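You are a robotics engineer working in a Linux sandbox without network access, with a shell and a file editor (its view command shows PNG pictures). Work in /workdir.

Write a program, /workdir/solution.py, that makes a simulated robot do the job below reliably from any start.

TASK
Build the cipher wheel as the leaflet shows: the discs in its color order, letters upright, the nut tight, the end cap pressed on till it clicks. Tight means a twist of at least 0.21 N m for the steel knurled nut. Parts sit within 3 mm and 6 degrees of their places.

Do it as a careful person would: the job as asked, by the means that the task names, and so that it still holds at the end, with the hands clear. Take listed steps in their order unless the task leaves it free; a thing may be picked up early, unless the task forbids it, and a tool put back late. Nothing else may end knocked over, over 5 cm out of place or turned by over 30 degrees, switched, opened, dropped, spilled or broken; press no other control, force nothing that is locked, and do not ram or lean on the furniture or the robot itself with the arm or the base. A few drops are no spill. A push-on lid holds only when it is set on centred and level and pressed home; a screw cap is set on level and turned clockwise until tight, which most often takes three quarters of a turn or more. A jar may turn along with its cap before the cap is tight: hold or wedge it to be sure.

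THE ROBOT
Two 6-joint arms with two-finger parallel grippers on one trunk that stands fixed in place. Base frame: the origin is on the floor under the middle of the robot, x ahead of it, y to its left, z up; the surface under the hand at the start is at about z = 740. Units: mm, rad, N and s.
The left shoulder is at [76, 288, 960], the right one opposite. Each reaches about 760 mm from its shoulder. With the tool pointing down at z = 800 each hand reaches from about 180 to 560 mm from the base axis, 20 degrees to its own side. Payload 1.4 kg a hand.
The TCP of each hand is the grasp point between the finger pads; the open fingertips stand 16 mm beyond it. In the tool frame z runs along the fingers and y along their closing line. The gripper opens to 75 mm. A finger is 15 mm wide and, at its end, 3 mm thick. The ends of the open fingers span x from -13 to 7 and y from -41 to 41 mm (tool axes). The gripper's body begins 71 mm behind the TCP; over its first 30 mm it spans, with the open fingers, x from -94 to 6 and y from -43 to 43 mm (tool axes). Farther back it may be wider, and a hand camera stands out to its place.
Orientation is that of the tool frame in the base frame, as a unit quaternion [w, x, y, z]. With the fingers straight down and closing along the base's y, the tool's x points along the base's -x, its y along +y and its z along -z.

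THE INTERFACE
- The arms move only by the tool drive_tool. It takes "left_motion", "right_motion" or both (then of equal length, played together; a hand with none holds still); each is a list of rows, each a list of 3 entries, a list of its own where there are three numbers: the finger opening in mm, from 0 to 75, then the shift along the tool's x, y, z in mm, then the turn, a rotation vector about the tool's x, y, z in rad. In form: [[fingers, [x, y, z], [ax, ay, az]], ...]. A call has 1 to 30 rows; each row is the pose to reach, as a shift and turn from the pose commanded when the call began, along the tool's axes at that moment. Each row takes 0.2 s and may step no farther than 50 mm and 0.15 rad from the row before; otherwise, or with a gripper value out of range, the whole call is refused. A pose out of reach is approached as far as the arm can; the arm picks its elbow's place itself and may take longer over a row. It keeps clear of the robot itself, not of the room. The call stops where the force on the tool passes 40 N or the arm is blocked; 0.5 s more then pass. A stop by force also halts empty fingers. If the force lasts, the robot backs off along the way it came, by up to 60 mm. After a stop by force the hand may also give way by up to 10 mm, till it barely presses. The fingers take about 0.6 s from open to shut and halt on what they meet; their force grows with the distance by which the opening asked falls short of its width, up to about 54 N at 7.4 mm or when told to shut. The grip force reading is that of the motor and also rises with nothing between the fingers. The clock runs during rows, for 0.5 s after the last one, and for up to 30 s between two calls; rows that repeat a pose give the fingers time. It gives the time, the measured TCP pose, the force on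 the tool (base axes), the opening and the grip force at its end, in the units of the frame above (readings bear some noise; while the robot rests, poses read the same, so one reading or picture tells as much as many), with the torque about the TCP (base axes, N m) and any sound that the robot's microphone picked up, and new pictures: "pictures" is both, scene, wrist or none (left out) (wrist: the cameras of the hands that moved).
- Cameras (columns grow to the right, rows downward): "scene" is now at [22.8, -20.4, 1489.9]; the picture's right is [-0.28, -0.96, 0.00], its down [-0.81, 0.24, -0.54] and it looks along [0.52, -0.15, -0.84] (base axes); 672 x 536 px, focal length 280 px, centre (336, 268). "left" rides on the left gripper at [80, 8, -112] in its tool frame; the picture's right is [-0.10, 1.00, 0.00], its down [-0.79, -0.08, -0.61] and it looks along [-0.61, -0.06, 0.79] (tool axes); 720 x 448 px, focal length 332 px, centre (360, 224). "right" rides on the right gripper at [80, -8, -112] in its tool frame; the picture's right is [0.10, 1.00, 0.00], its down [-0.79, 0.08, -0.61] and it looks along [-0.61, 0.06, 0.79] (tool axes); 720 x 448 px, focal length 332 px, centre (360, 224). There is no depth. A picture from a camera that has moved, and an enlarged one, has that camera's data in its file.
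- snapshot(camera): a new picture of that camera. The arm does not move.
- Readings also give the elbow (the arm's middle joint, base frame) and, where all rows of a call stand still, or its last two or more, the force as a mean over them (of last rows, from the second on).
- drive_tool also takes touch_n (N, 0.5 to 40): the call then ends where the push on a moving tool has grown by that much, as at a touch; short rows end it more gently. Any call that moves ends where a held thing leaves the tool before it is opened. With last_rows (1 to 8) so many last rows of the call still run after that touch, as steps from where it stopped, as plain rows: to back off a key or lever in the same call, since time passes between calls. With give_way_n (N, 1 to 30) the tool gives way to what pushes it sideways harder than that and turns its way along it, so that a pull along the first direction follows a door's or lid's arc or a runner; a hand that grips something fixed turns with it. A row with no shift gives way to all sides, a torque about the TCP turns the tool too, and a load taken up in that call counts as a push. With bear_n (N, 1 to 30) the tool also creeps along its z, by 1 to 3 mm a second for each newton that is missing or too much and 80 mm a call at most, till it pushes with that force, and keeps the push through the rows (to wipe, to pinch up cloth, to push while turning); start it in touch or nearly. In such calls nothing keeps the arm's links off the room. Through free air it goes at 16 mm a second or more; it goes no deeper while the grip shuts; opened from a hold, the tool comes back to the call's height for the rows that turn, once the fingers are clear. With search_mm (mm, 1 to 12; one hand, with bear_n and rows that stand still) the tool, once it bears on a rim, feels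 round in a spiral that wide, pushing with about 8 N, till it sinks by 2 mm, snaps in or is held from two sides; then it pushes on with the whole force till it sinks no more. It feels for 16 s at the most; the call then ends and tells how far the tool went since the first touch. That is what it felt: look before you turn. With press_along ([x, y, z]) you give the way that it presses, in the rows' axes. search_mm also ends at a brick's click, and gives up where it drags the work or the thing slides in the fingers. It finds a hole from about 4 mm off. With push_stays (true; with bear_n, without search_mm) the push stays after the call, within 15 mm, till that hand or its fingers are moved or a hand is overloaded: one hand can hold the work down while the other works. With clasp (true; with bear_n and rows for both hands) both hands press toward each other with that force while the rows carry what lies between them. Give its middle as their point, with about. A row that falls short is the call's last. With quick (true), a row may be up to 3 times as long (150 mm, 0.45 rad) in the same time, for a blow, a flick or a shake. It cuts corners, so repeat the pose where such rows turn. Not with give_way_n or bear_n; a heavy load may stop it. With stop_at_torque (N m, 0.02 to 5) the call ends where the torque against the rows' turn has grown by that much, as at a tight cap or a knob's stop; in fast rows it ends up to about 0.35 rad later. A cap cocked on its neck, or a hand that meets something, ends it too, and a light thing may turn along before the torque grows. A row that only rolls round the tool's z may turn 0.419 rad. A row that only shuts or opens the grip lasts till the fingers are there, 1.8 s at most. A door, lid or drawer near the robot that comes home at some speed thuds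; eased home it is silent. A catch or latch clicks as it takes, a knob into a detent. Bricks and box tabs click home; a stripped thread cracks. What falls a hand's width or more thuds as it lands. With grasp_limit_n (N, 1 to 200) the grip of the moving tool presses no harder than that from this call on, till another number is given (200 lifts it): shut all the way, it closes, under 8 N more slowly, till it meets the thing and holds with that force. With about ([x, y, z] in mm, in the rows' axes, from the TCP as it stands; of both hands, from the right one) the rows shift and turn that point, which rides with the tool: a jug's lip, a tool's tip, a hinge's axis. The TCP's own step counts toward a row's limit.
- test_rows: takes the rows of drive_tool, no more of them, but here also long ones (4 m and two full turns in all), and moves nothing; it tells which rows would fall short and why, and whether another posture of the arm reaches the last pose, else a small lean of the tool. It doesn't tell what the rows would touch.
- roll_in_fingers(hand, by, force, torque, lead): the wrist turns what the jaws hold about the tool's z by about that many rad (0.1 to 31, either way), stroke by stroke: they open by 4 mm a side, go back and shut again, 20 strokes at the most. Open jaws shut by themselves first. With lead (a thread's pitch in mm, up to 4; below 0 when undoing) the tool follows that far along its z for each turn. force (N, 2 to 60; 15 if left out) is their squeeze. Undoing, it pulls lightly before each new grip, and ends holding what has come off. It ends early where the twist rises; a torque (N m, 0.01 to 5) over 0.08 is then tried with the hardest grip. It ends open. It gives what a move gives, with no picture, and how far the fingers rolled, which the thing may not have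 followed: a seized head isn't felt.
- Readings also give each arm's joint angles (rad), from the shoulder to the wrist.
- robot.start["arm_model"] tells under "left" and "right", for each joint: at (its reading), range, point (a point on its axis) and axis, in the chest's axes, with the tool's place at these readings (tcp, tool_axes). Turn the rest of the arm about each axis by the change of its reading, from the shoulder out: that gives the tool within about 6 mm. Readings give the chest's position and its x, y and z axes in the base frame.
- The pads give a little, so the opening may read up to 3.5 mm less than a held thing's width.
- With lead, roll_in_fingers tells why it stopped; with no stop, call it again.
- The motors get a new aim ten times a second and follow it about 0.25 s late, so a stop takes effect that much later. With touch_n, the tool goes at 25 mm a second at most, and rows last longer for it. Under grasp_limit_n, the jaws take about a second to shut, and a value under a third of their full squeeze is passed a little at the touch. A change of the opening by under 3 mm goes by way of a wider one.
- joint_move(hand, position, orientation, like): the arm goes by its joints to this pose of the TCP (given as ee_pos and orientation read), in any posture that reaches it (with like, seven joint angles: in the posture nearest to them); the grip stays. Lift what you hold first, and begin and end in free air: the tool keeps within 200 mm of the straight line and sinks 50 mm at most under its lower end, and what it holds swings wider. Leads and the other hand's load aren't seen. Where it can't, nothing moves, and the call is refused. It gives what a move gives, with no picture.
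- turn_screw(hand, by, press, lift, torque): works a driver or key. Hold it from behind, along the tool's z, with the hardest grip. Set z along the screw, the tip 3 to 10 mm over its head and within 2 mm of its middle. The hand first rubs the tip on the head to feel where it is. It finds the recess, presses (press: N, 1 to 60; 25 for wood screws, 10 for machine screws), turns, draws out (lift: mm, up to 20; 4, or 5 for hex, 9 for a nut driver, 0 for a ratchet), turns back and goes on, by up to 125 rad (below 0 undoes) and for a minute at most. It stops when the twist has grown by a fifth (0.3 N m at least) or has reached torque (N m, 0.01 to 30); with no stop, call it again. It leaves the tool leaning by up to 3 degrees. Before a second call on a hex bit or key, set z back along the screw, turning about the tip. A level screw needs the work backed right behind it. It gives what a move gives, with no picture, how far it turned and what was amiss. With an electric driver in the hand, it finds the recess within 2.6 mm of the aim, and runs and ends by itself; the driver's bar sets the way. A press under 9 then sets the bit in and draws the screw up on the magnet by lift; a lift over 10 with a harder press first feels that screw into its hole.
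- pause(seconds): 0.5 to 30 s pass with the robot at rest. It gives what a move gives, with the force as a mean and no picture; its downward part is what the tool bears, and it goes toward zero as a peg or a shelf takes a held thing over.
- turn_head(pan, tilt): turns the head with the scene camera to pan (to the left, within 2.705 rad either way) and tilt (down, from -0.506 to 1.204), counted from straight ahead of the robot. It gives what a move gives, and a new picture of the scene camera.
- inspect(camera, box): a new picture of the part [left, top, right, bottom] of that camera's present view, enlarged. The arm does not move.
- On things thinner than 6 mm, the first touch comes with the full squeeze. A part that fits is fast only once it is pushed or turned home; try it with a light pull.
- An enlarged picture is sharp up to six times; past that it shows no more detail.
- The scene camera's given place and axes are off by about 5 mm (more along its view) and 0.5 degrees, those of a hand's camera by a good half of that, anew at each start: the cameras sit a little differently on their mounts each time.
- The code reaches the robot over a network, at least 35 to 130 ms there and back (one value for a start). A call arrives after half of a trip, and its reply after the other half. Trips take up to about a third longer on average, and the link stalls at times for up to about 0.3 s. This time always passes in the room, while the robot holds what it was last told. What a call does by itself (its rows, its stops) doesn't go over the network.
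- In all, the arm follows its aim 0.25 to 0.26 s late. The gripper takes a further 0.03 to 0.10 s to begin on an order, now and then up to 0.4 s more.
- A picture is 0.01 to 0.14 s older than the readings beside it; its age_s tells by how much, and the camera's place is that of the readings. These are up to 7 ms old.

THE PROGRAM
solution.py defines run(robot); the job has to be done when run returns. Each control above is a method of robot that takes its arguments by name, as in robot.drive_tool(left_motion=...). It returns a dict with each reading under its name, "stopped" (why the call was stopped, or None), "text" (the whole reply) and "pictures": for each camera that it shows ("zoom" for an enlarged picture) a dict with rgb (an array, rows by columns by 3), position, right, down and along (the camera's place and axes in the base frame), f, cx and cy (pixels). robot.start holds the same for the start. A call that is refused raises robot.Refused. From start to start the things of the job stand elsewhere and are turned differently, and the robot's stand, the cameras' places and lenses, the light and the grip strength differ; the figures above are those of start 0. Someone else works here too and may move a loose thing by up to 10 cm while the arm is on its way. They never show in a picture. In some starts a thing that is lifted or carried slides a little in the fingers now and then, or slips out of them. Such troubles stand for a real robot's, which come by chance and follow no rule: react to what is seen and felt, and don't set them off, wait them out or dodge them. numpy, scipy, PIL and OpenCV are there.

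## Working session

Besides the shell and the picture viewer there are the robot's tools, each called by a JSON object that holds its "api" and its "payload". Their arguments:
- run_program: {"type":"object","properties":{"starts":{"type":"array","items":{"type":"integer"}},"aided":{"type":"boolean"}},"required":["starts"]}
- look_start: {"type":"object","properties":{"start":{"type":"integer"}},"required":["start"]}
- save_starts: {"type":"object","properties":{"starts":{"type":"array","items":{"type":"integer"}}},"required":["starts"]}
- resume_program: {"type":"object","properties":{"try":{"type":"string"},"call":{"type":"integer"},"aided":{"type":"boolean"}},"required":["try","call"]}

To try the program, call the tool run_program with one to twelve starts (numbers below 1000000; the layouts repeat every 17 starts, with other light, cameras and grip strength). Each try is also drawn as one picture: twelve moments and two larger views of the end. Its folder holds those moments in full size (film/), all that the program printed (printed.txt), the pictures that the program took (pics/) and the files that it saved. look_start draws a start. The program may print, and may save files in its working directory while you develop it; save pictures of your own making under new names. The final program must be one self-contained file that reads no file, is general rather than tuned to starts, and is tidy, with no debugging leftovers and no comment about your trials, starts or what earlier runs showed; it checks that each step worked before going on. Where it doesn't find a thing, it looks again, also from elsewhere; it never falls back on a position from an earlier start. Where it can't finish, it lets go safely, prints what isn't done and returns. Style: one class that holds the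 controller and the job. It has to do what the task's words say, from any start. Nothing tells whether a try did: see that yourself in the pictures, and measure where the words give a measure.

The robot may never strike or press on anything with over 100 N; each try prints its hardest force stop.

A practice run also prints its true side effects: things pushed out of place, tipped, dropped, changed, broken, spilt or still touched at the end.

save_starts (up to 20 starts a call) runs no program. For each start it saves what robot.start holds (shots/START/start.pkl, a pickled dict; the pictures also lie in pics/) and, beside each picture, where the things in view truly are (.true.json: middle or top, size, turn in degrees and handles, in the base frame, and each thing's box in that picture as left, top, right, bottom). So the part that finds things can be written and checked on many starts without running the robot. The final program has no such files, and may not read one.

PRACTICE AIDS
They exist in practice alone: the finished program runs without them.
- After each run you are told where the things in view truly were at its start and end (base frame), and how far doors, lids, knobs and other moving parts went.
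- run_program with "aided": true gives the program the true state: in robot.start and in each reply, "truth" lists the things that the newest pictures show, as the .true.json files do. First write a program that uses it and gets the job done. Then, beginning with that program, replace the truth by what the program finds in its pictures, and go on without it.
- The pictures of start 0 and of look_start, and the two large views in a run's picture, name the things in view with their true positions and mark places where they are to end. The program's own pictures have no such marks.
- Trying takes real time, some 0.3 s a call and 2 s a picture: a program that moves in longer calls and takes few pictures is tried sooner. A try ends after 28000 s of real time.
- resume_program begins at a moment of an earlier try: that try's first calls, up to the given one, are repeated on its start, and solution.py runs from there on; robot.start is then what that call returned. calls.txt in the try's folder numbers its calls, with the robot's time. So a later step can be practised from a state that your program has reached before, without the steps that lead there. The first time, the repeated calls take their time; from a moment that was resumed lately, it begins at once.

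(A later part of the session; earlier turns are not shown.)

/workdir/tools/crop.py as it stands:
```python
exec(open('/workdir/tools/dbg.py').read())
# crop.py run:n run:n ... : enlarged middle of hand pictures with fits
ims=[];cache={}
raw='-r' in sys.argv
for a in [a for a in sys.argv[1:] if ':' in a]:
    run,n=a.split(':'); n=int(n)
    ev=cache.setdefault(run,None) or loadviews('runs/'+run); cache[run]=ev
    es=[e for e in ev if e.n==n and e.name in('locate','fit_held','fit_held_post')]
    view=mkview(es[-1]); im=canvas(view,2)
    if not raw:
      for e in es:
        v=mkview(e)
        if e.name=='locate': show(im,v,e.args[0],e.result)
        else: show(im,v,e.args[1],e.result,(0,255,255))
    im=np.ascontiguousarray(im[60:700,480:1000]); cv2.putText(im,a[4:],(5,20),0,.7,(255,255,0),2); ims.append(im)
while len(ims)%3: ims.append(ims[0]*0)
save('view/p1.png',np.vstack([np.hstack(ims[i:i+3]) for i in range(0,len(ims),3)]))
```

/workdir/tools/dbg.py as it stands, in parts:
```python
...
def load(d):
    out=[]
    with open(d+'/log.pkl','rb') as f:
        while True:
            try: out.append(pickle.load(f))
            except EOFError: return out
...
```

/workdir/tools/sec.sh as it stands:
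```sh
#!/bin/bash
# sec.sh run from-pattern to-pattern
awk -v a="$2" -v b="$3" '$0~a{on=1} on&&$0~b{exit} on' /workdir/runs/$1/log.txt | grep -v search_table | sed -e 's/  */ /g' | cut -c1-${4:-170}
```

```bash
cd /workdir && sed -n 481,930p src/e_job.py
```

```text
        for _ in range(4):
            plan = planner()
            if plan is None:
                return None
            self.travel(plan.arm, raised(plan.take, part.rise), part.opening)
            self.sight(plan.arm, self.holder if part.slot else part, 18)
            change = self.grasp_pose(part, plan) - plan.take
            if np.linalg.norm(change[:3]) < 15 and abs(change[3]) < 0.2:
                self.grasp(plan.arm, part, plan)
                return plan.arm
        raise RuntimeError(f"the {part.name} does not stay in its place")

    def grasp_pose(self, part, plan):
        place, yaw = self.place_of(part), plan.take[3]
        if self.is_directed(part, place):
            yaw += wrapped(yaw_of(place) - yaw, math.pi)
        return gripping_poses(part, place, [yaw], [plan.take[4]], plan.offset)[0]

    def check_grip(self, arm, part):
        if abs(self.gap(arm) - part.width) > 2.5:
            raise RuntimeError(f"the fingers have not closed on the {part.name}")

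    def close_in(self, arm, part, plan):
        """Lowers the open fingers round the part and shuts them. For a low part they first feel for the table."""
        above = min(max(solid.high for solid in part.solids) - part.tip + 8, part.rise)
        self.move(arm, raised(self.grasp_pose(part, plan), above))
        low, landmark = part.tip < 10 and not part.adrift, self.holder if part.slot else part

        def height():
            return self.tip_height(arm) if low else (self.pose(arm) - self.grasp_pose(part, plan))[2]

        for force in (4, 8):
            touched = self.feel_down(arm, height() + 8 * low, force, look=True) and low
            if height() > 6:
                self.glance(arm, landmark, 10)
            if height() < 6:
                break
        else:
            raise RuntimeError(f"the fingers do not get down beside the {part.name}")
        if touched:
            arm.shift = arm.shift - height() * UP
        self.glance(arm, landmark, 0.5 if touched else 3)
        goal = np.r_[raised(self.grasp_pose(part, plan), low)[:4], self.pose(arm)[4:]]
        self.move(arm, goal, then=0, grasp_limit_n=200)

    def grasp(self, arm, part, plan):
        """Grasps the part, lifts it and measures how it sits in the fingers."""
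        self.close_in(arm, part, plan)
        part.last_place, part.last_slot = self.place_of(part), part.slot or part.last_slot
        part.place, part.slot, part.adrift = None, None, part is not self.foot
        self.update_models()
        self.check_grip(arm, part)
        grip = seen_from(self.tool(arm), part.last_place)
        squared = turned(np.cross(grip.axes[:, 2], unit(grip.axes[:, 2] * [1, 0, 1])))
        arm.held = part
        arm.grip = arm.grasp = frame(grip.origin * [1, 0, 1], axes=squared @ grip.axes)
        self.move(arm, raised(self.pose(arm), 42 if part is self.foot else 28), speed=15, look=True)
        if part is not self.foot and lean_of(part.last_place) < 1:
            self.hand_view(arm, 1.6)
            arm.grasp = arm.grip

    def upright_tilt(self, arm):
        """The tool's tilt at which its load is upright."""
        x, _, z = -arm.grip.axes[:, 2]
        return math.atan2(x, z)

    def holds_well(self, arm):
        return -16 * DEGREE < self.upright_tilt(arm) < arm.held.tilt + 8 * DEGREE

    def airy_pose(self, arm, tilt):
        """A pose near by with that tilt, high above a free stretch of the table."""
        spots, obstacles = grid(np.arange(260, 560, 20), np.arange(-340, 440, 20), [TABLE + 160]), self.obstacles()
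        poses = np.array([[*spot, bearing_of(arm, spot), tilt, 0] for spot in spots])
        room = np.minimum(cKDTree(obstacles[:, :2]).query(spots[:, :2])[0], depth_inside(self.table, spots))
        costs = holding_costs(arm, poses, 0, arm.held.width, obstacles) + 10 * shortfall(room, 110)
        return poses[np.argmin(costs + np.linalg.norm(spots - self.tool(arm).origin, axis=1) / 300)]

    def rehang(self, arm):
        """Measures in free air how the held post hangs. If it is askew, a light grip lets it swing down."""
        for tilts in np.array([[50, -10], [58, -20], [65, -30]]) * DEGREE:
            if not self.holds_well(arm):
                self.travel(arm, self.airy_pose(arm, tilts[int(self.upright_tilt(arm) > 0)]), look=False)
                self.drive(arm, [(0, np.zeros(3), np.zeros(3))] * 6, grasp_limit_n=1)
                self.set_fingers(arm, 0, grasp_limit_n=200)
                swing = turned([0, 20 * DEGREE - self.upright_tilt(arm), 0])
                arm.grip = frame(PAD + swing @ (arm.grip.origin - PAD), axes=swing @ arm.grip.axes)
            self.travel(arm, self.airy_pose(arm, 25 * DEGREE))
            view, tool = self.plain_hand_view(arm)
            hide_hand(view, tool, self.gap(arm) / 2, front_only=True)
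            arm.grasp = seen_from(tool, find_swung_post(view, tool, placed_in(tool, arm.grip)))
            self.hand_view(arm, 1.6)
            arm.grasp = arm.grip
            if self.holds_well(arm):
                return

    def carrying_pose(self, arm, target, yaw):
        """The tool pose near that yaw which has the held part upright at the target."""
        turn = yaw + math.pi / 2 - math.atan2(arm.grip.axes[1, 1], arm.grip.axes[1, 0])
        if is_angular(arm.held.solids):
            turn += wrapped(yaw_of(target) - turn, math.pi)
        axes = turned(turn * UP) @ arm.grip.axes.T
        return pose_of(arm, frame(target.origin - axes @ arm.grip.origin, axes=axes))

    def plan_putting(self, arm, target, rise):
        """The best yaw of the tool for lowering the held part by rise to the target; None if it is out of reach."""
        now = self.pose(arm)[3]
        yaws = [now] if arm.held is self.foot else bearing_of(arm, target.origin) + TURNS
        poses = np.array([self.carrying_pose(arm, target, yaw) for yaw in yaws])
        costs = holding_costs(arm, poses, rise, arm.held.width + 12, self.obstacles()) + 0.1 * abs(poses[:, 3] - now)
        costs += np.minimum(viewing_costs(raised(poses, rise), target.origin), 20) + self.unrest(len(poses))
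        if arm.held in self.posts:
            behind_discs = np.cos(poses[:, 3] - yaw_of(self.foot.place)) * np.sign(arm.held.x) > 0.6
            costs += 2 * behind_discs
        if costs.min() == np.inf:
            return None
        return SimpleNamespace(cost=costs.min(), yaw=poses[costs.argmin(), 3], target=target)

    def release(self, arm, rise):
        part, arm.held = arm.held, None
        self.set_fingers(arm, part.width + (7 if part in self.posts else 16))
        self.move(arm, raised(self.pose(arm), rise), speed=25, look=True)

    def put_down(self, arm, targets):
        """Sets the held part down at the first of the targets that suits the arm."""
        part = arm.held
        plan = first_good(self.plan_putting(arm, target, 30) for target in targets)
        if plan is None:
            self.lay_down(arm)
            raise RuntimeError(f"the {part.name} could not be set down upright")
        target = plan.target
        self.travel(arm, raised(self.carrying_pose(arm, target, plan.yaw), 30), look=False)
        for force in (10, 14) if part is self.foot else (4, 8):
            self.feel_down(arm, self.held_place(arm).origin[2] - target.origin[2] + 14, force)
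            if self.held_place(arm).origin[2] < target.origin[2] + 8:
                break
        part.adrift = False
        if part in self.posts:
            part.slot = part.last_slot
            self.update_models()
        else:
            self.set_place(part, self.held_place(arm), part.last_place)
        self.release(arm, 62 if part is self.foot else part.rise)
        self.sight(arm, self.holder if part.slot else part, 12)

    def lay_down(self, arm):
        """Lowers the load as it hangs until it touches the table, and lets go."""
        self.travel(arm, self.airy_pose(arm, 0), look=False)
        self.feel_down(arm, 145, 8)
        self.release(arm, 62)

    def put_aside(self, arm, site):
        """Sets the held part down where it is handy for the foot's site; a post goes back into its holder."""
        part = arm.held
        if part in self.posts:
            self.put_down(arm, [self.slot_place(part.last_slot)])
        else:
            self.put_down(arm, self.free_places(part, arm, site))

    def relay(self, part, site):
        """Moves a part to a free place that is handy for the foot's site."""
        def planner():
            carrier = min(self.arms, key=lambda arm: radius_of(arm, part.place.origin))
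            return first_good(self.plan_transfer(part, target, part.rise) for target in self.free_places(part, carrier, site))

        arm = self.take(part, planner)
        if arm is None:
            raise RuntimeError(f"the {part.name} is out of reach")
        self.put_aside(arm, site)

    def peek(self, arm, part, plan):
        """Takes the held part to the foot, but so far aside that the camera still sees the axle's tip."""
        above = raised(self.carrying_pose(arm, plan.target, plan.yaw), part.fall)
        ahead, left = turned(above[3] * UP).T[:2]
        hidden = part.solids[0].size[0] + 9 - HOVER * math.tan(above[4] + CAMERA_SLANT)
        aside = np.outer([1, 0.5, 0], ahead) * max(hidden, 0) * (part not in self.posts)
        if part is self.bridge:
            aside = np.outer([25, -25, 0], left)
        poses = above + np.pad(aside, ((0, 0), (0, 3)))
        self.travel(arm, poses[np.minimum(reach_margin(arm, poses), 3).argmax()])
        self.sight(arm, self.foot, 14)

    def line_up(self, arm, part, yaw, offset):
        """Brings the held part, by eye, just above where it goes in, or beside that by the offset."""
        for look in range(7):
            if not self.holds_well(arm):
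                raise RuntimeError(f"the {part.name} has turned in the fingers")
            target, here = self.seat_of(part, part.entry + 6), self.pose(arm)
            target.origin += offset
            step = self.carrying_pose(arm, target, yaw) - here
            if abs(step[3:] * [is_angular(part.solids), 1, 1]).max() < (1.5 + 0.5 * look) * DEGREE:
                step = np.r_[target.origin - self.held_place(arm).origin, 0, 0, 0]
                if -4 < step[2] < 2.5:
                    step[2] = 0
                    if look and np.linalg.norm(step) < 0.7 + 0.15 * look:
                        return
            self.move(arm, here + step, speed=20, look=True)
            self.sight(arm, self.foot, 6, lean=0.3 * DEGREE)

    def lower_in(self, arm, part, slack):
        """Lowers the held part by feel, and tells whether it has gone in; it may hang lower than it seems by slack."""
        for force in (5, 9):
            height = self.held_place(arm).origin[2] - TABLE
            self.feel_down(arm, height - part.lowest + 6 * (part.lowest == part.seat), force)
            miss = self.held_place(arm).origin - self.seat_of(part, part.lowest).origin
            if miss[2] < max(4, slack + 2.5):
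                return np.hypot(*miss[:2]) < 12
        return False

    def depth_error(self, arm, part):
        """How far off the part seems to be while it rests where it should have gone in.

        Its height is known then, and what the picture gets wrong in that, it gets wrong along the line of sight.
        """
        view = self.sight(arm, self.foot, 6, lean=0.3 * DEGREE)
        place = self.held_place(arm).origin
        ray, error = place - view.origin, place[2] - TABLE - part.entry
        return ray * error / ray[2] * (-7 < error < 10)

    def insert(self, arm, part, plan):
        """Brings the held part to the foot and feels it in, trying round about if it does not go in at once."""
        self.peek(arm, part, plan)
        error, slack = np.zeros(3), 0
        for offset in OFFSETS:
            self.line_up(arm, part, plan.yaw, error * [1, 1, error[2] > 0] + offset)
            if self.lower_in(arm, part, slack):
                return
            error = self.depth_error(arm, part)
            slack = max(slack, error[2])
            sunk = TABLE + part.entry - self.held_place(arm).origin[2]
            self.move(arm, raised(self.pose(arm), 8 + max(sunk, 0)), speed=15)
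        raise RuntimeError(f"the {part.name} does not go on")

    def press_cap(self, arm):
        for force in (14, 22, 30):
            if "snap" not in self.heard:
                self.feel_down(arm, force + 10, force)
        if "snap" not in self.heard:
            raise RuntimeError("the end cap does not click")

    # ---- the steps

    def get_ready(self):
        """Calibrates both hands and sets the foot where they reach it."""
        self.empty_hands()
        if not self.calibrated:
            self.calibrate()
        for thing in self.loose_things():
            self.require(thing)
        site, in_the_way = self.plan_site()
        for part in in_the_way:
            self.relay(part, site)
        if np.linalg.norm(site.origin - self.foot.place.origin) > 10:
            arm = self.take(self.foot, lambda: self.plan_transfer(self.foot, frame(site.origin, axes=self.foot.place.axes), 62))
            if arm is None:
                raise RuntimeError("the foot is out of reach")
            self.put_down(arm, [frame(site.origin, axes=self.foot.last_place.axes)])

    def fetch(self, part):
        """Returns the arm that holds the part, and its plan for setting it on the foot."""
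        for _ in range(3):
            arm = self.arm_with(part)
            doubtful = arm is not None
            if not arm:
                self.empty_hands()
                self.require(self.holder if part.slot else part)
                if part in self.posts and not any(post in self.built for post in self.posts):
                    self.order_posts()
                arm = self.take(part, lambda: self.plan_assembly(part))
            if not arm:
                if part in self.posts:
                    break
                self.relay(part, self.foot.place)
                continue
            if part in self.posts and (doubtful or not self.holds_well(arm)):
                self.rehang(arm)
            plan = self.holds_well(arm) and self.plan_putting(arm, self.seat_of(part, part.lowest), part.fall)
            if plan:
                return arm, plan
            self.empty_hands()
        raise RuntimeError(f"no hand brings the {part.name} to the foot")

    def has_landed_well(self, part):
        """Looks whether a part that is lost has gone on to the foot. A post may also have dropped back into its slot."""
        if part in self.posts:
            self.require(self.holder)
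            if self.confirm(self.holder, moved(POST, HOLDER.high - TENON, part.last_slot)):
                part.slot, part.adrift = part.last_slot, False
                self.update_models()
                return False
        return (part is not self.cap or "snap" in self.heard) and self.confirm_seated(part)

    def add(self, part):
        if part.adrift and not (part.place or self.arm_with(part)) and self.has_landed_well(part):
            return
        (arm, plan), self.heard = self.fetch(part), ""
        self.insert(arm, part, plan)
        if part is self.cap:
            self.press_cap(arm)
        self.release(arm, max(40, part.fall - 6))
        if not self.confirm_seated(part, arm):
            raise RuntimeError(f"the {part.name} is not seen in its place")

    def order_posts(self):
        """The first post is the nearer one in the holder and goes into the farther hole."""
        arm = min(self.arms, key=lambda arm: radius_of(arm, self.holder.place.origin))
        first, second = self.posts
        if first.slot and second.slot:
            if radius_of(arm, self.place_of(first).origin) > radius_of(arm, self.place_of(second).origin):
                first.slot, second.slot = second.slot, first.slot
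        if radius_of(arm, self.seat_of(first, 0).origin) < radius_of(arm, self.seat_of(second, 0).origin):
            first.x, second.x = second.x, first.x

    def stroke_poses(self, yaws, tilts):
        return holding_poses(self.foot.place.origin + (NUT_SEAT + 5) * UP, yaws, tilts, PAD * UP)

    def plan_strokes(self):
        """The arm, tilt and range of yaws that turn the nut fastest."""
        best = SimpleNamespace(time=np.inf)
        obstacles = self.obstacles(self.foot)
        for arm in self.arms:
            yaws = bearing_of(arm, self.foot.place.origin) + spread(100, 5) * DEGREE
            for tilt in STROKE_TILTS:
                poses = self.stroke_poses(yaws, [tilt])
                runs, count = ndimage.label((reach_margin(arm, poses) > 5) & (clearance(poses, obstacles, self.nut.opening) > 8))
                for run in range(1, count + 1):
                    span = yaws[runs == run]
                    time = 3.5 / (np.ptp(span) + 1e-3) + (2.8 if tilt else 1.0) + tilt + 0.1 * arm.parked
                    if time < best.time and np.ptp(span) > 0.5:
                        best = SimpleNamespace(time=time, arm=arm, tilt=tilt, first=span[-1], last=span[0])
        if best.time == np.inf:
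            raise RuntimeError("no hand can turn the nut")
        return best

    def turn_about_axle(self, plan, angle, opening, **options):
        axis = self.tool(plan.arm).axes.T @ UP if plan.tilt else -UP
        angles = np.linspace(0, angle, math.ceil(abs(angle) / (0.14 if plan.tilt else 0.26)) + 1)
        rows = [(opening, np.zeros(3), axis * turn) for turn in angles]
        return self.drive(plan.arm, rows, about=(PAD * UP).tolist(), **options)

    def open_round_nut(self, plan, yaw):
        """Opens the fingers, turns them back to the yaw and centres them on the nut."""
        self.turn_about_axle(plan, yaw - self.pose(plan.arm)[3], self.nut.opening, look=True)
        self.sight(plan.arm, self.foot, 6)
        self.move(plan.arm, self.stroke_poses([yaw], [plan.tilt])[0])

    def tighten(self):
        """Runs the nut down in strokes with a light grip, then twists it tight with a hard one."""
        plan = self.plan_strokes()
        arm = plan.arm
        poses = self.stroke_poses(np.linspace(plan.last, plan.first, 9), STROKE_TILTS)
        entry = poses[holding_costs(arm, poses, 30, self.nut.opening, self.obstacles(self.foot)).argmin()]
        self.travel(arm, raised(entry, 30), self.nut.opening)
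        self.sight(arm, self.foot, 14)
        self.move(arm, self.stroke_poses([entry[3]], [entry[4]])[0], speed=15)
        self.move(arm, self.stroke_poses([entry[3]], [plan.tilt])[0], speed=25)
        for _ in range(round(9 * 2 * math.pi / (plan.first - plan.last))):
            self.open_round_nut(plan, plan.first)
            stopped = self.turn_about_axle(plan, plan.last - plan.first, 0, grasp_limit_n=12, stop_at_torque=0.12)
            self.check_grip(arm, self.nut)
            descent = NUT_LEAD * (plan.first - self.pose(arm)[3]) / (2 * math.pi)
            self.nut_height = max(NUT_SEAT, self.nut_height - descent)
            self.update_models()
            if (stopped or self.nut_height == NUT_SEAT) and self.twist_tight(plan):
                break
        else:
            raise RuntimeError("the nut does not get tight")
        self.set_fingers(arm, self.nut.opening)
        self.move(arm, self.stroke_poses([self.pose(arm)[3]], [entry[4]])[0], speed=25)
        self.move(arm, raised(self.pose(arm), 30), speed=25, look=True)
        view = self.sight(arm, self.foot, 8)
        shown = max(np.arange(NUT_SEAT, THREAD_TOP + 1), key=lambda z: showing(view, moved([NUT], z), self.foot.place))
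        if min(shown, self.nut_height) > NUT_SEAT + 2.5:
            raise RuntimeError("the nut sticks above the bridge")
        self.nut_height = NUT_SEAT
        self.update_models()

    def twist_tight(self, plan):
        """Twists the nut in small steps, leaning on it so that the foot stays put. Tells whether it is tight."""
        arm, twists = plan.arm, []
        self.open_round_nut(plan, min(plan.first, plan.last + 2.2))
        self.set_fingers(arm, 0, grasp_limit_n=200)
        self.check_grip(arm, self.nut)
        self.move(arm, raised(self.pose(arm), -10), speed=10)
        while self.pose(arm)[3] > plan.last + 0.05 and len(twists) < 30:
            axis = self.tool(arm).axes.T @ UP
            self.drive(arm, [(0, np.zeros(3), -0.08 * axis)] * 3, about=(PAD * UP).tolist())
            twists.append(self.state[arm.name + "_moment"][2])
            if len(twists) >= 3 and np.median(twists[-3:]) > NUT_TWIST + WRIST_FRICTION + 0.08:
                tight = True
                break
        else:
            tight = False
        self.move(arm, raised(self.pose(arm), 10), speed=10)
        return tight

    def back_off(self):
        """Opens the empty hands a little and lifts the hands clear of what they were working on."""
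        for arm in self.arms:
            if arm.held is self.foot:
                self.put_down(arm, [self.foot.last_place])
            elif not arm.parked:
                if not arm.held:
                    self.set_fingers(arm, min(75, max(arm.opening, self.gap(arm) + 8)))
                self.move(arm, raised(self.pose(arm), 25), speed=15)

    def empty_hands(self):
        for arm in self.arms:
            if arm.held:
                self.put_aside(arm, self.foot.place)

    def withdraw(self):
        self.empty_hands()
        for arm in self.arms:
            self.park(arm)

    def attempt(self, title, action, tries):
        """Tries the action, with a fresh look at the table after each setback, and tells whether it is done."""
        for self.setbacks in range(tries):
            try:
                if not self.surveyed:
                    if self.table is not None:
                        self.back_off()
                    self.survey()
                    if not (self.foot.place or self.calibrated):
                        raise RuntimeError("the foot is not to be seen")
                    self.require(self.foot)
                    self.surveyed = True
                action()
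                return True
            except (RuntimeError, self.robot.Refused) as trouble:
                print(f"Trying to {title}: {trouble}.")
                self.surveyed = False
        return False

    def build(self):
        steps = [("set the foot within reach", self.get_ready)]
        steps += [(f"put on the {part.name}", partial(self.add, part))
                  for part in (*self.discs, *self.posts, self.bridge, self.nut)]
        steps += [("tighten the nut", self.tighten), ("press on the end cap", partial(self.add, self.cap))]
        while steps and self.attempt(*steps[0], TRIES):
            steps.pop(0)
        self.attempt("take the hands away", self.withdraw, 2)
        print("Not done: " + "; ".join(title for title, _ in steps) + "." if steps else "The cipher wheel is built.")


def run(robot):
    CipherWheelBuilder(robot).build()
```

```bash
cd /workdir && cat src/z_dev.py; cat tools/dbg.py; cat mk.sh; ls runs | tail -30
```

```text
# ================================================================ development logging
import pickle, time, traceback, copy, os
np.set_printoptions(precision=1, suppress=True, linewidth=200)
DEV = SimpleNamespace(n=0, t=0.0, truth=[], b=None, pics={}, cpu=time.process_time())
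def log(*a):
    with open('log.txt', 'a') as f: print('%3d %5.1f' % (DEV.n, DEV.t), *a, file=f)
def dump(name, obj):
    with open(name, 'ab') as f: pickle.dump(obj, f)
class Proxy:
    def __init__(s, robot): s.r = robot; s.start = robot.start; s.Refused = robot.Refused; s.keep('start', {}, robot.start)
    def keep(s, name, kw, r):
        DEV.t = r.get('t', DEV.t)
        if r.get('truth'): DEV.truth = r['truth']
        dump('log.pkl', (DEV.n, name, {k: v for k, v in r.items() if k != 'pictures'}, kw))
        if name == 'drive_tool':
            h = 'left' if 'left_motion' in kw else 'right'
            extra = [l for l in r['text'].split('\n') if not l.startswith(('t:', 'left_', 'right_', 'chest', 'head pan', 'stops so far', 'stopped', 'truth')) and 'joints allow' not in l]
            st = r['stopped']
            if st and 'changed by as much' in st: st = 'TOUCH ' + st[11:17]
            opts = {k: v for k, v in kw.items() if k in ('touch_n', 'search_mm', 'stop_at_torque')}
            log('     drive', h[0], len(kw[h + '_motion']), opts or '', np.array(r[h + '_ee_pos']), 'gap', r[h + '_finger_gap'], 'F', r[h + '_force'], 'M', r[h + '_moment'], st or '', [e[:200] for e in extra] or '')
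    def __getattr__(s, name):
        def call(**kw):
            r = getattr(s.r, name)(**kw); DEV.n += 1; s.keep(name, kw, r); return r
        return call
def pack(view):
    key = hash(view.rgb[::16, ::16].tobytes())
    if key not in DEV.pics:
        DEV.pics[key] = 'v%03d_%d.png' % (DEV.n, len(DEV.pics)); os.makedirs('views', exist_ok=True)
        cv2.imwrite('views/' + DEV.pics[key], np.uint8(view.rgb[..., ::-1] * 255 + .5), [cv2.IMWRITE_PNG_COMPRESSION, 1])
    return dict(file=DEV.pics[key], origin=view.origin.copy(), axes=view.axes.copy(), focal=view.focal, centre=view.centre, clear=np.packbits(view.clear), screens=[[plain(list(a)), b] for a, b in view.screens])
def plain(x):
    if isinstance(x, Solid): return ('Solid', tuple(x))
    if isinstance(x, list): return [plain(v) for v in x]
    return copy.deepcopy(x)
def spy(name, describe):
    inner = globals()[name]
    def outer(view, *a, **k):
        a += tuple(k.values()); t = time.process_time(); r = inner(view, *a)
        dump('views.pkl', (DEV.n, name, pack(view), [plain(v) for v in a if not isinstance(v, np.ndarray) or v.size < 50], plain(r), DEV.truth))
        log('   ', name, describe(r, *a), '%.1fs' % (time.process_time() - t))
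        return r
    globals()[name] = outer
def deg(v): return np.degrees(v)
spy('locate', lambda r, s, g, *a: '%s m %.2f q %.2f d %s yaw %.1f lean %s' % (s[0].colour, r.match, r.quality, r.origin - g.origin, deg(wrapped(yaw_of(r) - yaw_of(g))), deg(r.axes[:2, 2])))
spy('fit_held', lambda r, t, s, g, d: '%s m %.2f q %.2f d %s rot %s' % ('SLID' if r.slid else '', r.match, r.quality, (r.origin - g.origin) @ t.axes, deg(Rotation.from_matrix(r.axes @ g.axes.T).as_rotvec() @ t.axes)))
spy('fit_held_post', lambda r, t, s, g, d: '%s q %.2f d %s rot %s' % ('SLID' if r.slid else '', r.quality, (r.origin - g.origin) @ t.axes, deg(Rotation.from_matrix(r.axes @ g.axes.T).as_rotvec() @ t.axes)))
spy('fit_fingertips', lambda r, t, g: 'q %.2f %s' % (r.quality, to_local(t, r.origin)))
spy('showing', lambda r, *a: '%.2f' % r)
spy('search_table', lambda r, s, *a: s[0].colour + ' ' + ' '.join('%.2f@%d,%d' % (p.match, *p.origin[:2]) for p in sorted(r, key=lambda p: -p.match)[:2]))
def true_of(name, near):
    key = {'nut': 'knurled', 'first post': 'brass post', 'second post': 'brass post'}.get(name, name.replace(' disc', ' cipher'))
    c = [t for t in DEV.truth if key in t['name']]
    return min(c, key=lambda t: np.linalg.norm(np.subtract(t['centre'], near))) if c else None
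def trace(name, after=None):
    inner = getattr(CipherWheelBuilder, name)
    def outer(self, *a, **k):
        names = [getattr(v, 'name') for v in a if hasattr(v, 'name')]
        if not after: log('==' if name in ('add', 'tighten', 'get_ready', 'survey', 'relay', 'back_off') else ' -', name, *names)
        try: r = inner(self, *a, **k)
        except RuntimeError as e:
            if not getattr(e, 'told', 0): log('!!', name, e); e.told = 1
            raise
        if after: after(self, r, *a, **k)
        return r
    setattr(CipherWheelBuilder, name, outer)
def after_sight(self, r, arm, thing, *a, **k):
    if arm.held and thing is self.foot:
        est = self.held_place(arm).origin - self.seat_of(arm.held, 0).origin
        h, f = true_of(arm.held.name, self.held_place(arm).origin + 50 * UP), true_of('foot', 0)
        if h and f:
            y = f['yaw'] * DEGREE; y = yaw_of(self.foot.place) + wrapped(y - yaw_of(self.foot.place), math.pi)
            tr = np.subtract(h['centre'], f['centre']) - arm.held.x * np.array([math.cos(y), math.sin(y), 0]); tr[2] = h['foot_top_z'][0] - TABLE
            mid = to_world(self.held_place(arm), max(s.high for s in arm.held.solids) / 2 * UP) - self.seat_of(arm.held, 0).origin; mid[2] = est[2]
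            log('    OVER est', est, 'true', tr, 'tilt', h['tilt'], 'ERR', mid - tr)
        else: log('    OVER est', est)
def after_plan(self, r, *a):
    log('    plan', r and '%s cost %.1f tilt %.0f take yaw %.0f' % (r.arm.name, r.cost, deg(r.take[4]), deg(r.take[3])))
for name in ('add', 'tighten', 'get_ready', 'survey', 'relay', 'back_off', 'calibrate', 'grasp', 'put_down', 'line_up', 'lower_in', 'release', 'twist_tight', 'press_cap', 'confirm_seated', 'look_at', 'peek'): trace(name)
trace('plan_putting', lambda s, r, *a: log('    put yaw', r and (round(deg(r.yaw)), round(float(r.cost), 1)))); trace('sight', after_sight); trace('plan_transfer', after_plan)
trace('depth_error', lambda s, r, *a: log('    depth error', r))
trace('plan_site', lambda s, r: log('    site', r[0].origin, 'from', s.foot.place.origin, [t.name for t in r[1]]))
trace('plan_strokes', lambda s, r: log('    strokes', r.arm.name, deg([r.tilt, r.first, r.last])))
trace('measure_errors', lambda s, r, arm: log('    lean', deg(Rotation.from_matrix(r[0]).as_rotvec()), 'shift', r[1]))
def run(robot):
    try:
        b = CipherWheelBuilder(Proxy(robot))
        if BUILT:
            b.built = [*b.discs, *b.posts, b.bridge, b.nut][:BUILT]
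            for p in b.posts:
                if p in b.built: p.slot = None
            b.update_models()
            inner = b.add; b.add = lambda part: None if part in b.built else inner(part)
            b.plan_site = lambda: (b.foot.place, [])
        HOOK(b)
        b.build()
    except Exception:
        log(traceback.format_exc()); print(traceback.format_exc()[-600:])
    log('END cpu %.0f' % (time.process_time() - DEV.cpu))
def truth_of(key): return [(t['centre'], t['tilt'], t['yaw']) for t in DEV.truth if key in t['name']]
spy('find_swung_post', lambda r, t, g: 'ends %.2f alpha %.1f' % (r.match, deg(math.atan2(*(-r.axes[:, 2] @ t.axes)[[0, 2]]))))
for name in ('rehang', 'lay_down', 'has_landed_well', 'require', 'fetch'): trace(name)
trace('rehang', lambda s, r, arm: log('    hangs at', deg(s.upright_tilt(arm)), 'tool tilt', deg(s.pose(arm)[4]), truth_of('brass post')))
def drop_test(b, drops):
    """Opens the fingers on purpose at given moments: name -> share of the way to the foot (0: just after the lift)."""
    inner = b.peek
    def peek(arm, part, plan):
        todo = drops.get(part.name)
        if todo:
            share = todo.pop(0)
            if share:
                here = b.pose(arm); goal = raised(b.carrying_pose(arm, plan.target, plan.yaw), part.fall)
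                goal = here + share * (goal - here); goal[2] = max(goal[2], here[2] + 30)
                b.travel(arm, goal)
            log('EXP drop', part.name, share, b.tool(arm).origin)
            arm.held = None
            b.set_fingers(arm, part.width + 14)
            raise RuntimeError('dropped on purpose')
        inner(arm, part, plan)
    b.peek = peek
def HOOK(b):
    start = int(os.getcwd().split('start')[-1])
    if start in DROPS: drop_test(b, DROPS[start])
DROPS = {55: {'yellow disc': [0.5], 'first post': [0, 0.5], 'bridge': [0.5]},
         56: {'red disc': [0.65], 'first post': [0.4], 'nut': [0.6]},
         57: {'blue disc': [0.3], 'second post': [0.7], 'end cap': [0]},
         70: {'white disc': [0.7], 'first post': [0.6], 'second post': [0]}}
import sys,pickle,glob,json,time,numpy as np,cv2,math
np.set_printoptions(precision=2,suppress=True,linewidth=170)
for f in sorted(glob.glob('/workdir/src/[a-y]_*.py')): exec(compile(open(f).read(),f,'exec'))
def load(d):
    out=[]
    with open(d+'/log.pkl','rb') as f:
        while True:
            try: out.append(pickle.load(f))
            except EOFError: return out
def canvas(view,scale=2):
    im=(view.rgb*255).astype(np.uint8)
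    return cv2.resize(im,None,fx=scale,fy=scale,interpolation=cv2.INTER_CUBIC)
def dots(img,view,P,col=(255,0,255),r=12):
    scale=img.shape[0]/view.rgb.shape[0]
    for u in (project(view,P)+.5)*scale-.5:
        if abs(u).max()<1e4: cv2.circle(img,(int(u[0]*16),int(u[1]*16)),r,col,-1,cv2.LINE_AA,4)
def show(img,view,solids,place,col=(255,0,255)):
    dots(img,view,to_world(place,visible_edges(view,solids,place,3)[0]),col)
def save(f,img): cv2.imwrite(f,img[...,::-1])
def qm(q): return Rotation.from_quat([q[1],q[2],q[3],q[0]]).as_matrix()
def unplain(x):
    if isinstance(x,tuple) and len(x)==2 and x[0]=='Solid': return Solid(*x[1])
    if isinstance(x,list): return [unplain(v) for v in x]
    return x
def loadviews(d):
    out=[]
    with open(d+'/views.pkl','rb') as f:
        while True:
            try: n,name,v,a,r,truth=pickle.load(f)
            except EOFError: return out
            out.append(SimpleNamespace(n=n,name=name,v=v,args=unplain(a),result=r,truth=truth,dir=d))
def mkview(e):
    v=e.v; rgb=cv2.imread(e.dir+'/views/'+v['file'])[...,::-1]
    view=make_view(dict(rgb=rgb,right=v['axes'][:,0],down=v['axes'][:,1],along=v['axes'][:,2],position=v['origin'],f=v['focal'],cx=v['centre'][0]+.5,cy=v['centre'][1]+.5))
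    view.clear=np.unpackbits(v['clear'])[:view.clear.size].reshape(view.clear.shape).copy()
    view.screens=[(unplain(a),b) for a,b in v.get('screens',[])]
    return view
#!/bin/bash
# mk.sh dev [built] | final
cd /workdir
if [ "$1" = final ]; then cat src/[a-y]_*.py > solution.py; else cat src/[a-z]_*.py > solution.py; echo "BUILT = ${2:-0}" >> solution.py; fi
python3 -m py_compile solution.py && wc -l solution.py
018_start52
020_start52
021_start36
021_start40
021_start43
021_start45
021_start46
021_start47
021_start48
021_start52
022_start39
022_start41
022_start46
022_start48
022_start49
022_start50
022_start51
022_start54
023_start2004
023_start2007
023_start2010
023_start2011
024_start55
024_start56
024_start57
024_start59
024_start63
024_start67
024_start69
024_start70
```

```bash
cd /workdir && tools/sec.sh 024_start67 '== add nut' 'back_off' 200 | head -70; ls runs/024_start67 runs/024_start67/film
```

```text
148 382.6 == add nut
148 382.6 - fetch nut
148 382.6 - require nut
148 382.6 plan left cost 2.2 tilt 20 take yaw -30
149 388.8 drive l 18 [359.1 100.5 871.9] gap 52.1 F [1.1, -1.2, 0.0] M [0.02, 0.05, 0.01] 
150 390.1 drive l 4 [341.8 116. 806.1] gap 52.1 F [0.6, -0.3, -0.2] M [0.03, 0.0, 0.0] 
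150 390.1 locate steel m 0.64 q 0.67 d [-1.2 -0.5 -0.2] yaw 0.0 lean [ 0.2 -0. ] 0.2s
150 390.1 - grasp left nut
151 391.4 drive l 2 [340.4 116.7 780.3] gap 52.1 F [-0.3, -0.3, 0.9] M [0.03, 0.02, 0.01] 
152 393.4 drive l 7 {'touch_n': 4} [340.9 118.1 757.5] gap 52.1 F [0.9, -0.8, -0.9] M [0.02, 0.0, -0.01] TOUCH row 7 
152 393.4 locate steel m 0.65 q 0.67 d [ 0.4 -0.6 0.2] yaw -0.0 lean [-0. 0.2] 0.2s
153 395.4 drive l 2 [340. 116.4 760.4] gap 28.9 F [0.1, -0.5, -0.2] M [0.01, -0.01, 0.01] 
154 396.7 drive l 4 [339.8 116.2 787.8] gap 28.9 F [-0.4, -0.4, -1.3] M [0.01, -0.01, 0.03] 
154 396.7 fit_held m 0.62 q 0.71 d [-0.7 -0.2 0.1] rot [ 0.2 0.1 -0.3] 0.3s
154 396.7 put yaw (-37, 1.2)
154 396.7 - peek left nut
155 401.0 drive l 10 [454.3 7.4 919.8] gap 28.9 F [-1.2, 0.5, -0.4] M [-0.03, 0.0, 0.01] 
155 401.0 fit_held m 0.67 q 0.78 d [-0. -0. 0.] rot [ 0. 0.1 -0. ] 0.3s
155 401.0 locate green m 0.45 q 0.76 d [1.9 0.7 0.4] yaw -0.2 lean [-0. 0.2] 0.8s
155 401.0 OVER est [ 1.2 0.6 159.2] true [ 0. 2. 160.] tilt 0 ERR [ 1.2 -1.5 -0.8]
155 401.0 - line_up left nut
156 403.2 drive l 3 [452.3 6.5 907.7] gap 28.9 F [2.2, -1.8, 0.4] M [0.01, -0.02, -0.02] 
156 403.2 fit_held m 0.65 q 0.78 d [-0. 0. -0.] rot [ 0. 0. -0.] 0.2s
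156 403.2 locate green m 0.45 q 0.69 d [-0. 0.1 1.1] yaw 0.4 lean [-0.1 0.1] 0.6s
156 403.2 OVER est [ -0.7 -0.5 146. ] true [ -2. 1. 147.] tilt 1 ERR [ 1.4 -1.5 -1. ]
156 403.2 - lower_in left nut
157 406.4 drive l 7 {'touch_n': 5} [454.3 5.1 880.8] gap 28.9 F [0.1, 1.3, -2.7] M [-0.29, 0.17, -0.07] TOUCH row 7 
157 406.4 - release left
158 407.3 drive l 1 [452.9 4.3 880.7] gap 44.1 F [0.6, -0.5, -0.1] M [0.0, -0.05, -0.02] 
159 408.7 drive l 4 [452.1 4.9 918.4] gap 44.1 F [-0.8, -0.6, 0.1] M [0.01, -0.01, -0.01] 
159 408.7 - confirm_seated nut left
159 408.7 locate green m 0.31 q 0.49 d [-0.3 -0.1 0.2] yaw -0.1 lean [ 0.2 -0. ] 0.7s
159 408.7 locate green m 0.31 q 0.49 d [-0.1 -0. 0.2] yaw 0.1 lean [ 0.2 -0. ] 0.6s
159 408.7 locate green m 0.03 q 0.15 d [-5.1 2.3 -2.8] yaw -4.2 lean [0.9 0.7] 0.6s
159 408.7 showing 0.58 0.0s
159 408.7 == tighten
159 408.7 strokes left [ 15. 43.3 -111.7]
160 412.8 drive l 2 [454.6 4.2 909.7] gap 51.9 F [-1.6, 0.9, 0.4] M [-0.01, -0.01, 0.03] 
160 412.8 locate green m 0.33 q 0.50 d [ 1.5 2. -0.7] yaw 0.2 lean [-0. -0.] 0.9s
160 412.8 locate green m 0.33 q 0.50 d [ 0. 0. -0.6] yaw 0.0 lean [-0. -0.] 0.6s
160 412.8 locate green m 0.03 q 0.20 d [-2.8 -4.2 -3.3] yaw 4.8 lean [0.1 0.7] 0.6s
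161 416.7 drive l 4 [457. 6.4 878.8] gap 51.9 F [-0.2, -0.6, 0.5] M [-0.01, -0.01, 0.0] 
162 417.8 drive l 3 [457.9 6.5 875.3] gap 51.9 F [-2.7, 2.0, -0.2] M [-0.02, 0.0, 0.02] 
163 420.6 drive l 11 [477. 12.1 877. ] gap 51.9 F [1.9, 6.3, 0.2] M [0.02, -0.07, -0.15] 
163 420.6 locate green m 0.21 q 0.40 d [-7.4 -3.3 -0.7] yaw 1.7 lean [ 0.4 -0.4] 0.7s
163 420.6 locate green m 0.09 q 0.22 d [-0.1 -7. -3. ] yaw 0.9 lean [-0.2 -0. ] 0.6s
163 420.6 !! sight the foot is not where it was seen
runs/024_start67:
calls.txt
film
film.png
log.pkl
log.txt
pics
printed.txt
solution.py
views
views.pkl

runs/024_start67/film:
00_0s.png
01_37s.png
02_67s.png
03_111s.png
04_161s.png
05_202s.png
06_286s.png
07_360s.png
08_480s.png
09_628s.png
10_685s.png
11_750s.png
```

```bash
cd /workdir && python3 - <<'E'
exec(open('tools/dbg.py').read())
L=load('runs/024_start67')
for n,name,r,kw in L:
    if 155<=n<=163:
        print(n,name,r['t'],[ (t['name'][:12],t['centre'],t['tilt'],t['yaw']) for t in r.get('truth',[]) if any(k in t['name'] for k in('post','bridge','knurl','foot')) and 'holder' not in t['name']])
        if n==157: print(r['text'][:900]); print(kw)
E
ls runs/024_start67/views | sed -n 95,125p; python3 tools/crop.py -r 024_start67:155 024_start67:156 024_start67:159
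```

```text
155 drive_tool 401.0 [('green iron f', [458.0, 3.0, 810.0], 0, -99.0), ('brass post', [452.0, -36.0, 800.0], 0, 174.0), ('brass post', [465.0, 43.0, 800.0], 0, -180.0), ('maple bridge', [458.0, 4.0, 848.0], 0, 81.0), ('steel knurle', [458.0, 5.0, 907.0], 0, -6.0)]
156 drive_tool 403.2 [('green iron f', [458.0, 3.0, 810.0], 0, -99.0), ('brass post', [452.0, -36.0, 800.0], 0, 174.0), ('brass post', [465.0, 43.0, 800.0], 0, -180.0), ('maple bridge', [458.0, 4.0, 848.0], 0, 81.0), ('steel knurle', [456.0, 4.0, 894.0], 1, -6.0)]
157 drive_tool 406.4 [('green iron f', [459.0, 3.0, 810.0], 0, -99.0), ('brass post', [457.0, -36.0, 802.0], 6, -177.0), ('brass post', [465.0, 43.0, 800.0], 0, 160.0), ('maple bridge', [458.0, 3.0, 854.0], 6, 97.0), ('steel knurle', [459.0, 3.0, 867.0], 0, -6.0)]
t: 406.4
left_ee_pos: [454.3, 5.1, 880.8]
left_orientation: [0.168, 0.324, 0.93, -0.055]
left_force: [0.1, 1.3, -2.7]
left_moment: [-0.29, 0.17, -0.07]
left_finger_gap: 28.9
left_finger_force: 58.4
left_joint angles: [0.644, 0.75, 0.0, 1.189, 0.848, 1.569, -0.026]
left_elbow: [219.1, 176.4, 1155.2]
right_ee_pos: [157.3, -440.1, 950.9]
right_orientation: [-0.003, 0.469, 0.883, 0.002]
right_force: [-0.3, 0.0, 0.2]
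right_moment: [0.0, 0.02, 0.0]
right_finger_gap: 19.9
right_finger_force: 0.1
right_joint angles: [-0.969, -0.208, 0.0, 2.128, 1.229, 1.569, 0.009]
right_elbow: [42.5, -272.8, 1218.0]
left joints allow a turn about the tool's z of: [2.094, -2.094]
chest position: [0.1, 0.1, 960.0]
chest axes: [[1.0, 0.0, -0.0001], [0.0, 1.0, 0.0], [0.0001, 0.0, 1.0]]
head pan, tilt: [0.0, 1.079]
stopped in row 7 (left hand): the force on the tool changed by as much as was asked; the commanded pos
{'left_motion': [[0.0, [1.5109344312500343, -0.010592452234233914, 4.244098120109712], [0.0, 0.0, 0.0]], [0.0, [3.0218688625000687, -0.021184904468467828, 8.488196240219423], [0.0, 0.0, 0.0]], [0.0, [4.532803293750103, -0.031777356702701744, 12.732294360329135], [0.0, 0.0, 0.0]], [0.0, [6.043737725000137, -0.042369808936935656, 16.976392480438847], [0.0, 0.0, 0.0]], [0.0, [7.554672156250171, -0.05296226117116956, 21.220490600548555], [0.0, 0.0, 0.0]], [0.0, [9.065606587500206, -0.06355471340540349, 25.46458872065827], [0.0, 0.0, 0.0]], [0.0, [10.576541018750241, -0.0741471656396374, 29.70868684076798], [0.0, 0.0, 0.0]]], 'pictures': 'none', 'touch_n': 5}
158 drive_tool 407.3 [('green iron f', [459.0, 3.0, 810.0], 0, -99.0), ('brass post', [457.0, -36.0, 802.0], 6, -178.0), ('brass post', [465.0, 43.0, 800.0], 0, 160.0), ('maple bridge', [458.0, 3.0, 854.0], 6, 97.0), ('steel knurle', [459.0, 3.0, 867.0], 0, -6.0)]
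159 drive_tool 408.7 [('green iron f', [459.0, 3.0, 810.0], 0, -99.0), ('brass post', [457.0, -36.0, 802.0], 6, -178.0), ('brass post', [465.0, 43.0, 800.0], 0, 160.0), ('maple bridge', [458.0, 3.0, 854.0], 6, 97.0), ('steel knurle', [459.0, 3.0, 867.0], 0, -6.0)]
160 drive_tool 412.8 [('green iron f', [459.0, 3.0, 810.0], 0, -99.0), ('brass post', [457.0, -36.0, 802.0], 6, -178.0), ('brass post', [465.0, 43.0, 800.0], 0, 160.0), ('maple bridge', [458.0, 3.0, 854.0], 6, 97.0), ('steel knurle', [459.0, 3.0, 867.0], 0, -6.0)]
161 drive_tool 416.7 [('green iron f', [459.0, 3.0, 810.0], 0, -99.0), ('brass post', [457.0, -36.0, 802.0], 6, -178.0), ('brass post', [465.0, 43.0, 800.0], 0, 160.0), ('maple bridge', [458.0, 3.0, 854.0], 6, 97.0), ('steel knurle', [459.0, 3.0, 867.0], 0, -6.0)]
162 drive_tool 417.8 [('green iron f', [459.0, 3.0, 810.0], 0, -99.0), ('brass post', [457.0, -36.0, 802.0], 6, -178.0), ('brass post', [465.0, 43.0, 800.0], 0, 160.0), ('maple bridge', [458.0, 3.0, 854.0], 6, 97.0), ('steel knurle', [459.0, 3.0, 867.0], 0, -6.0)]
163 drive_tool 420.6 [('green iron f', [458.0, 3.0, 810.0], 0, -99.0), ('brass post', [461.0, -36.0, 801.0], 11, -176.0), ('brass post', [462.0, 43.0, 801.0], 4, 160.0), ('maple bridge', [458.0, 3.0, 854.0], 7, 107.0), ('steel knurle', [458.0, 3.0, 867.0], 0, -6.0)]
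v172_94.png
v173_95.png
v174_96.png
v176_97.png
v177_98.png
v180_99.png
v181_100.png
v187_101.png
v187_102.png
v188_103.png
v190_104.png
v191_105.png
v192_106.png
v194_107.png
v195_108.png
v197_109.png
v198_110.png
v204_111.png
v204_112.png
v205_113.png
v208_114.png
v209_115.png
v210_116.png
v212_117.png
v213_118.png
v216_119.png
v217_120.png
v223_121.png
v223_122.png
v224_123.png
v226_124.png
```

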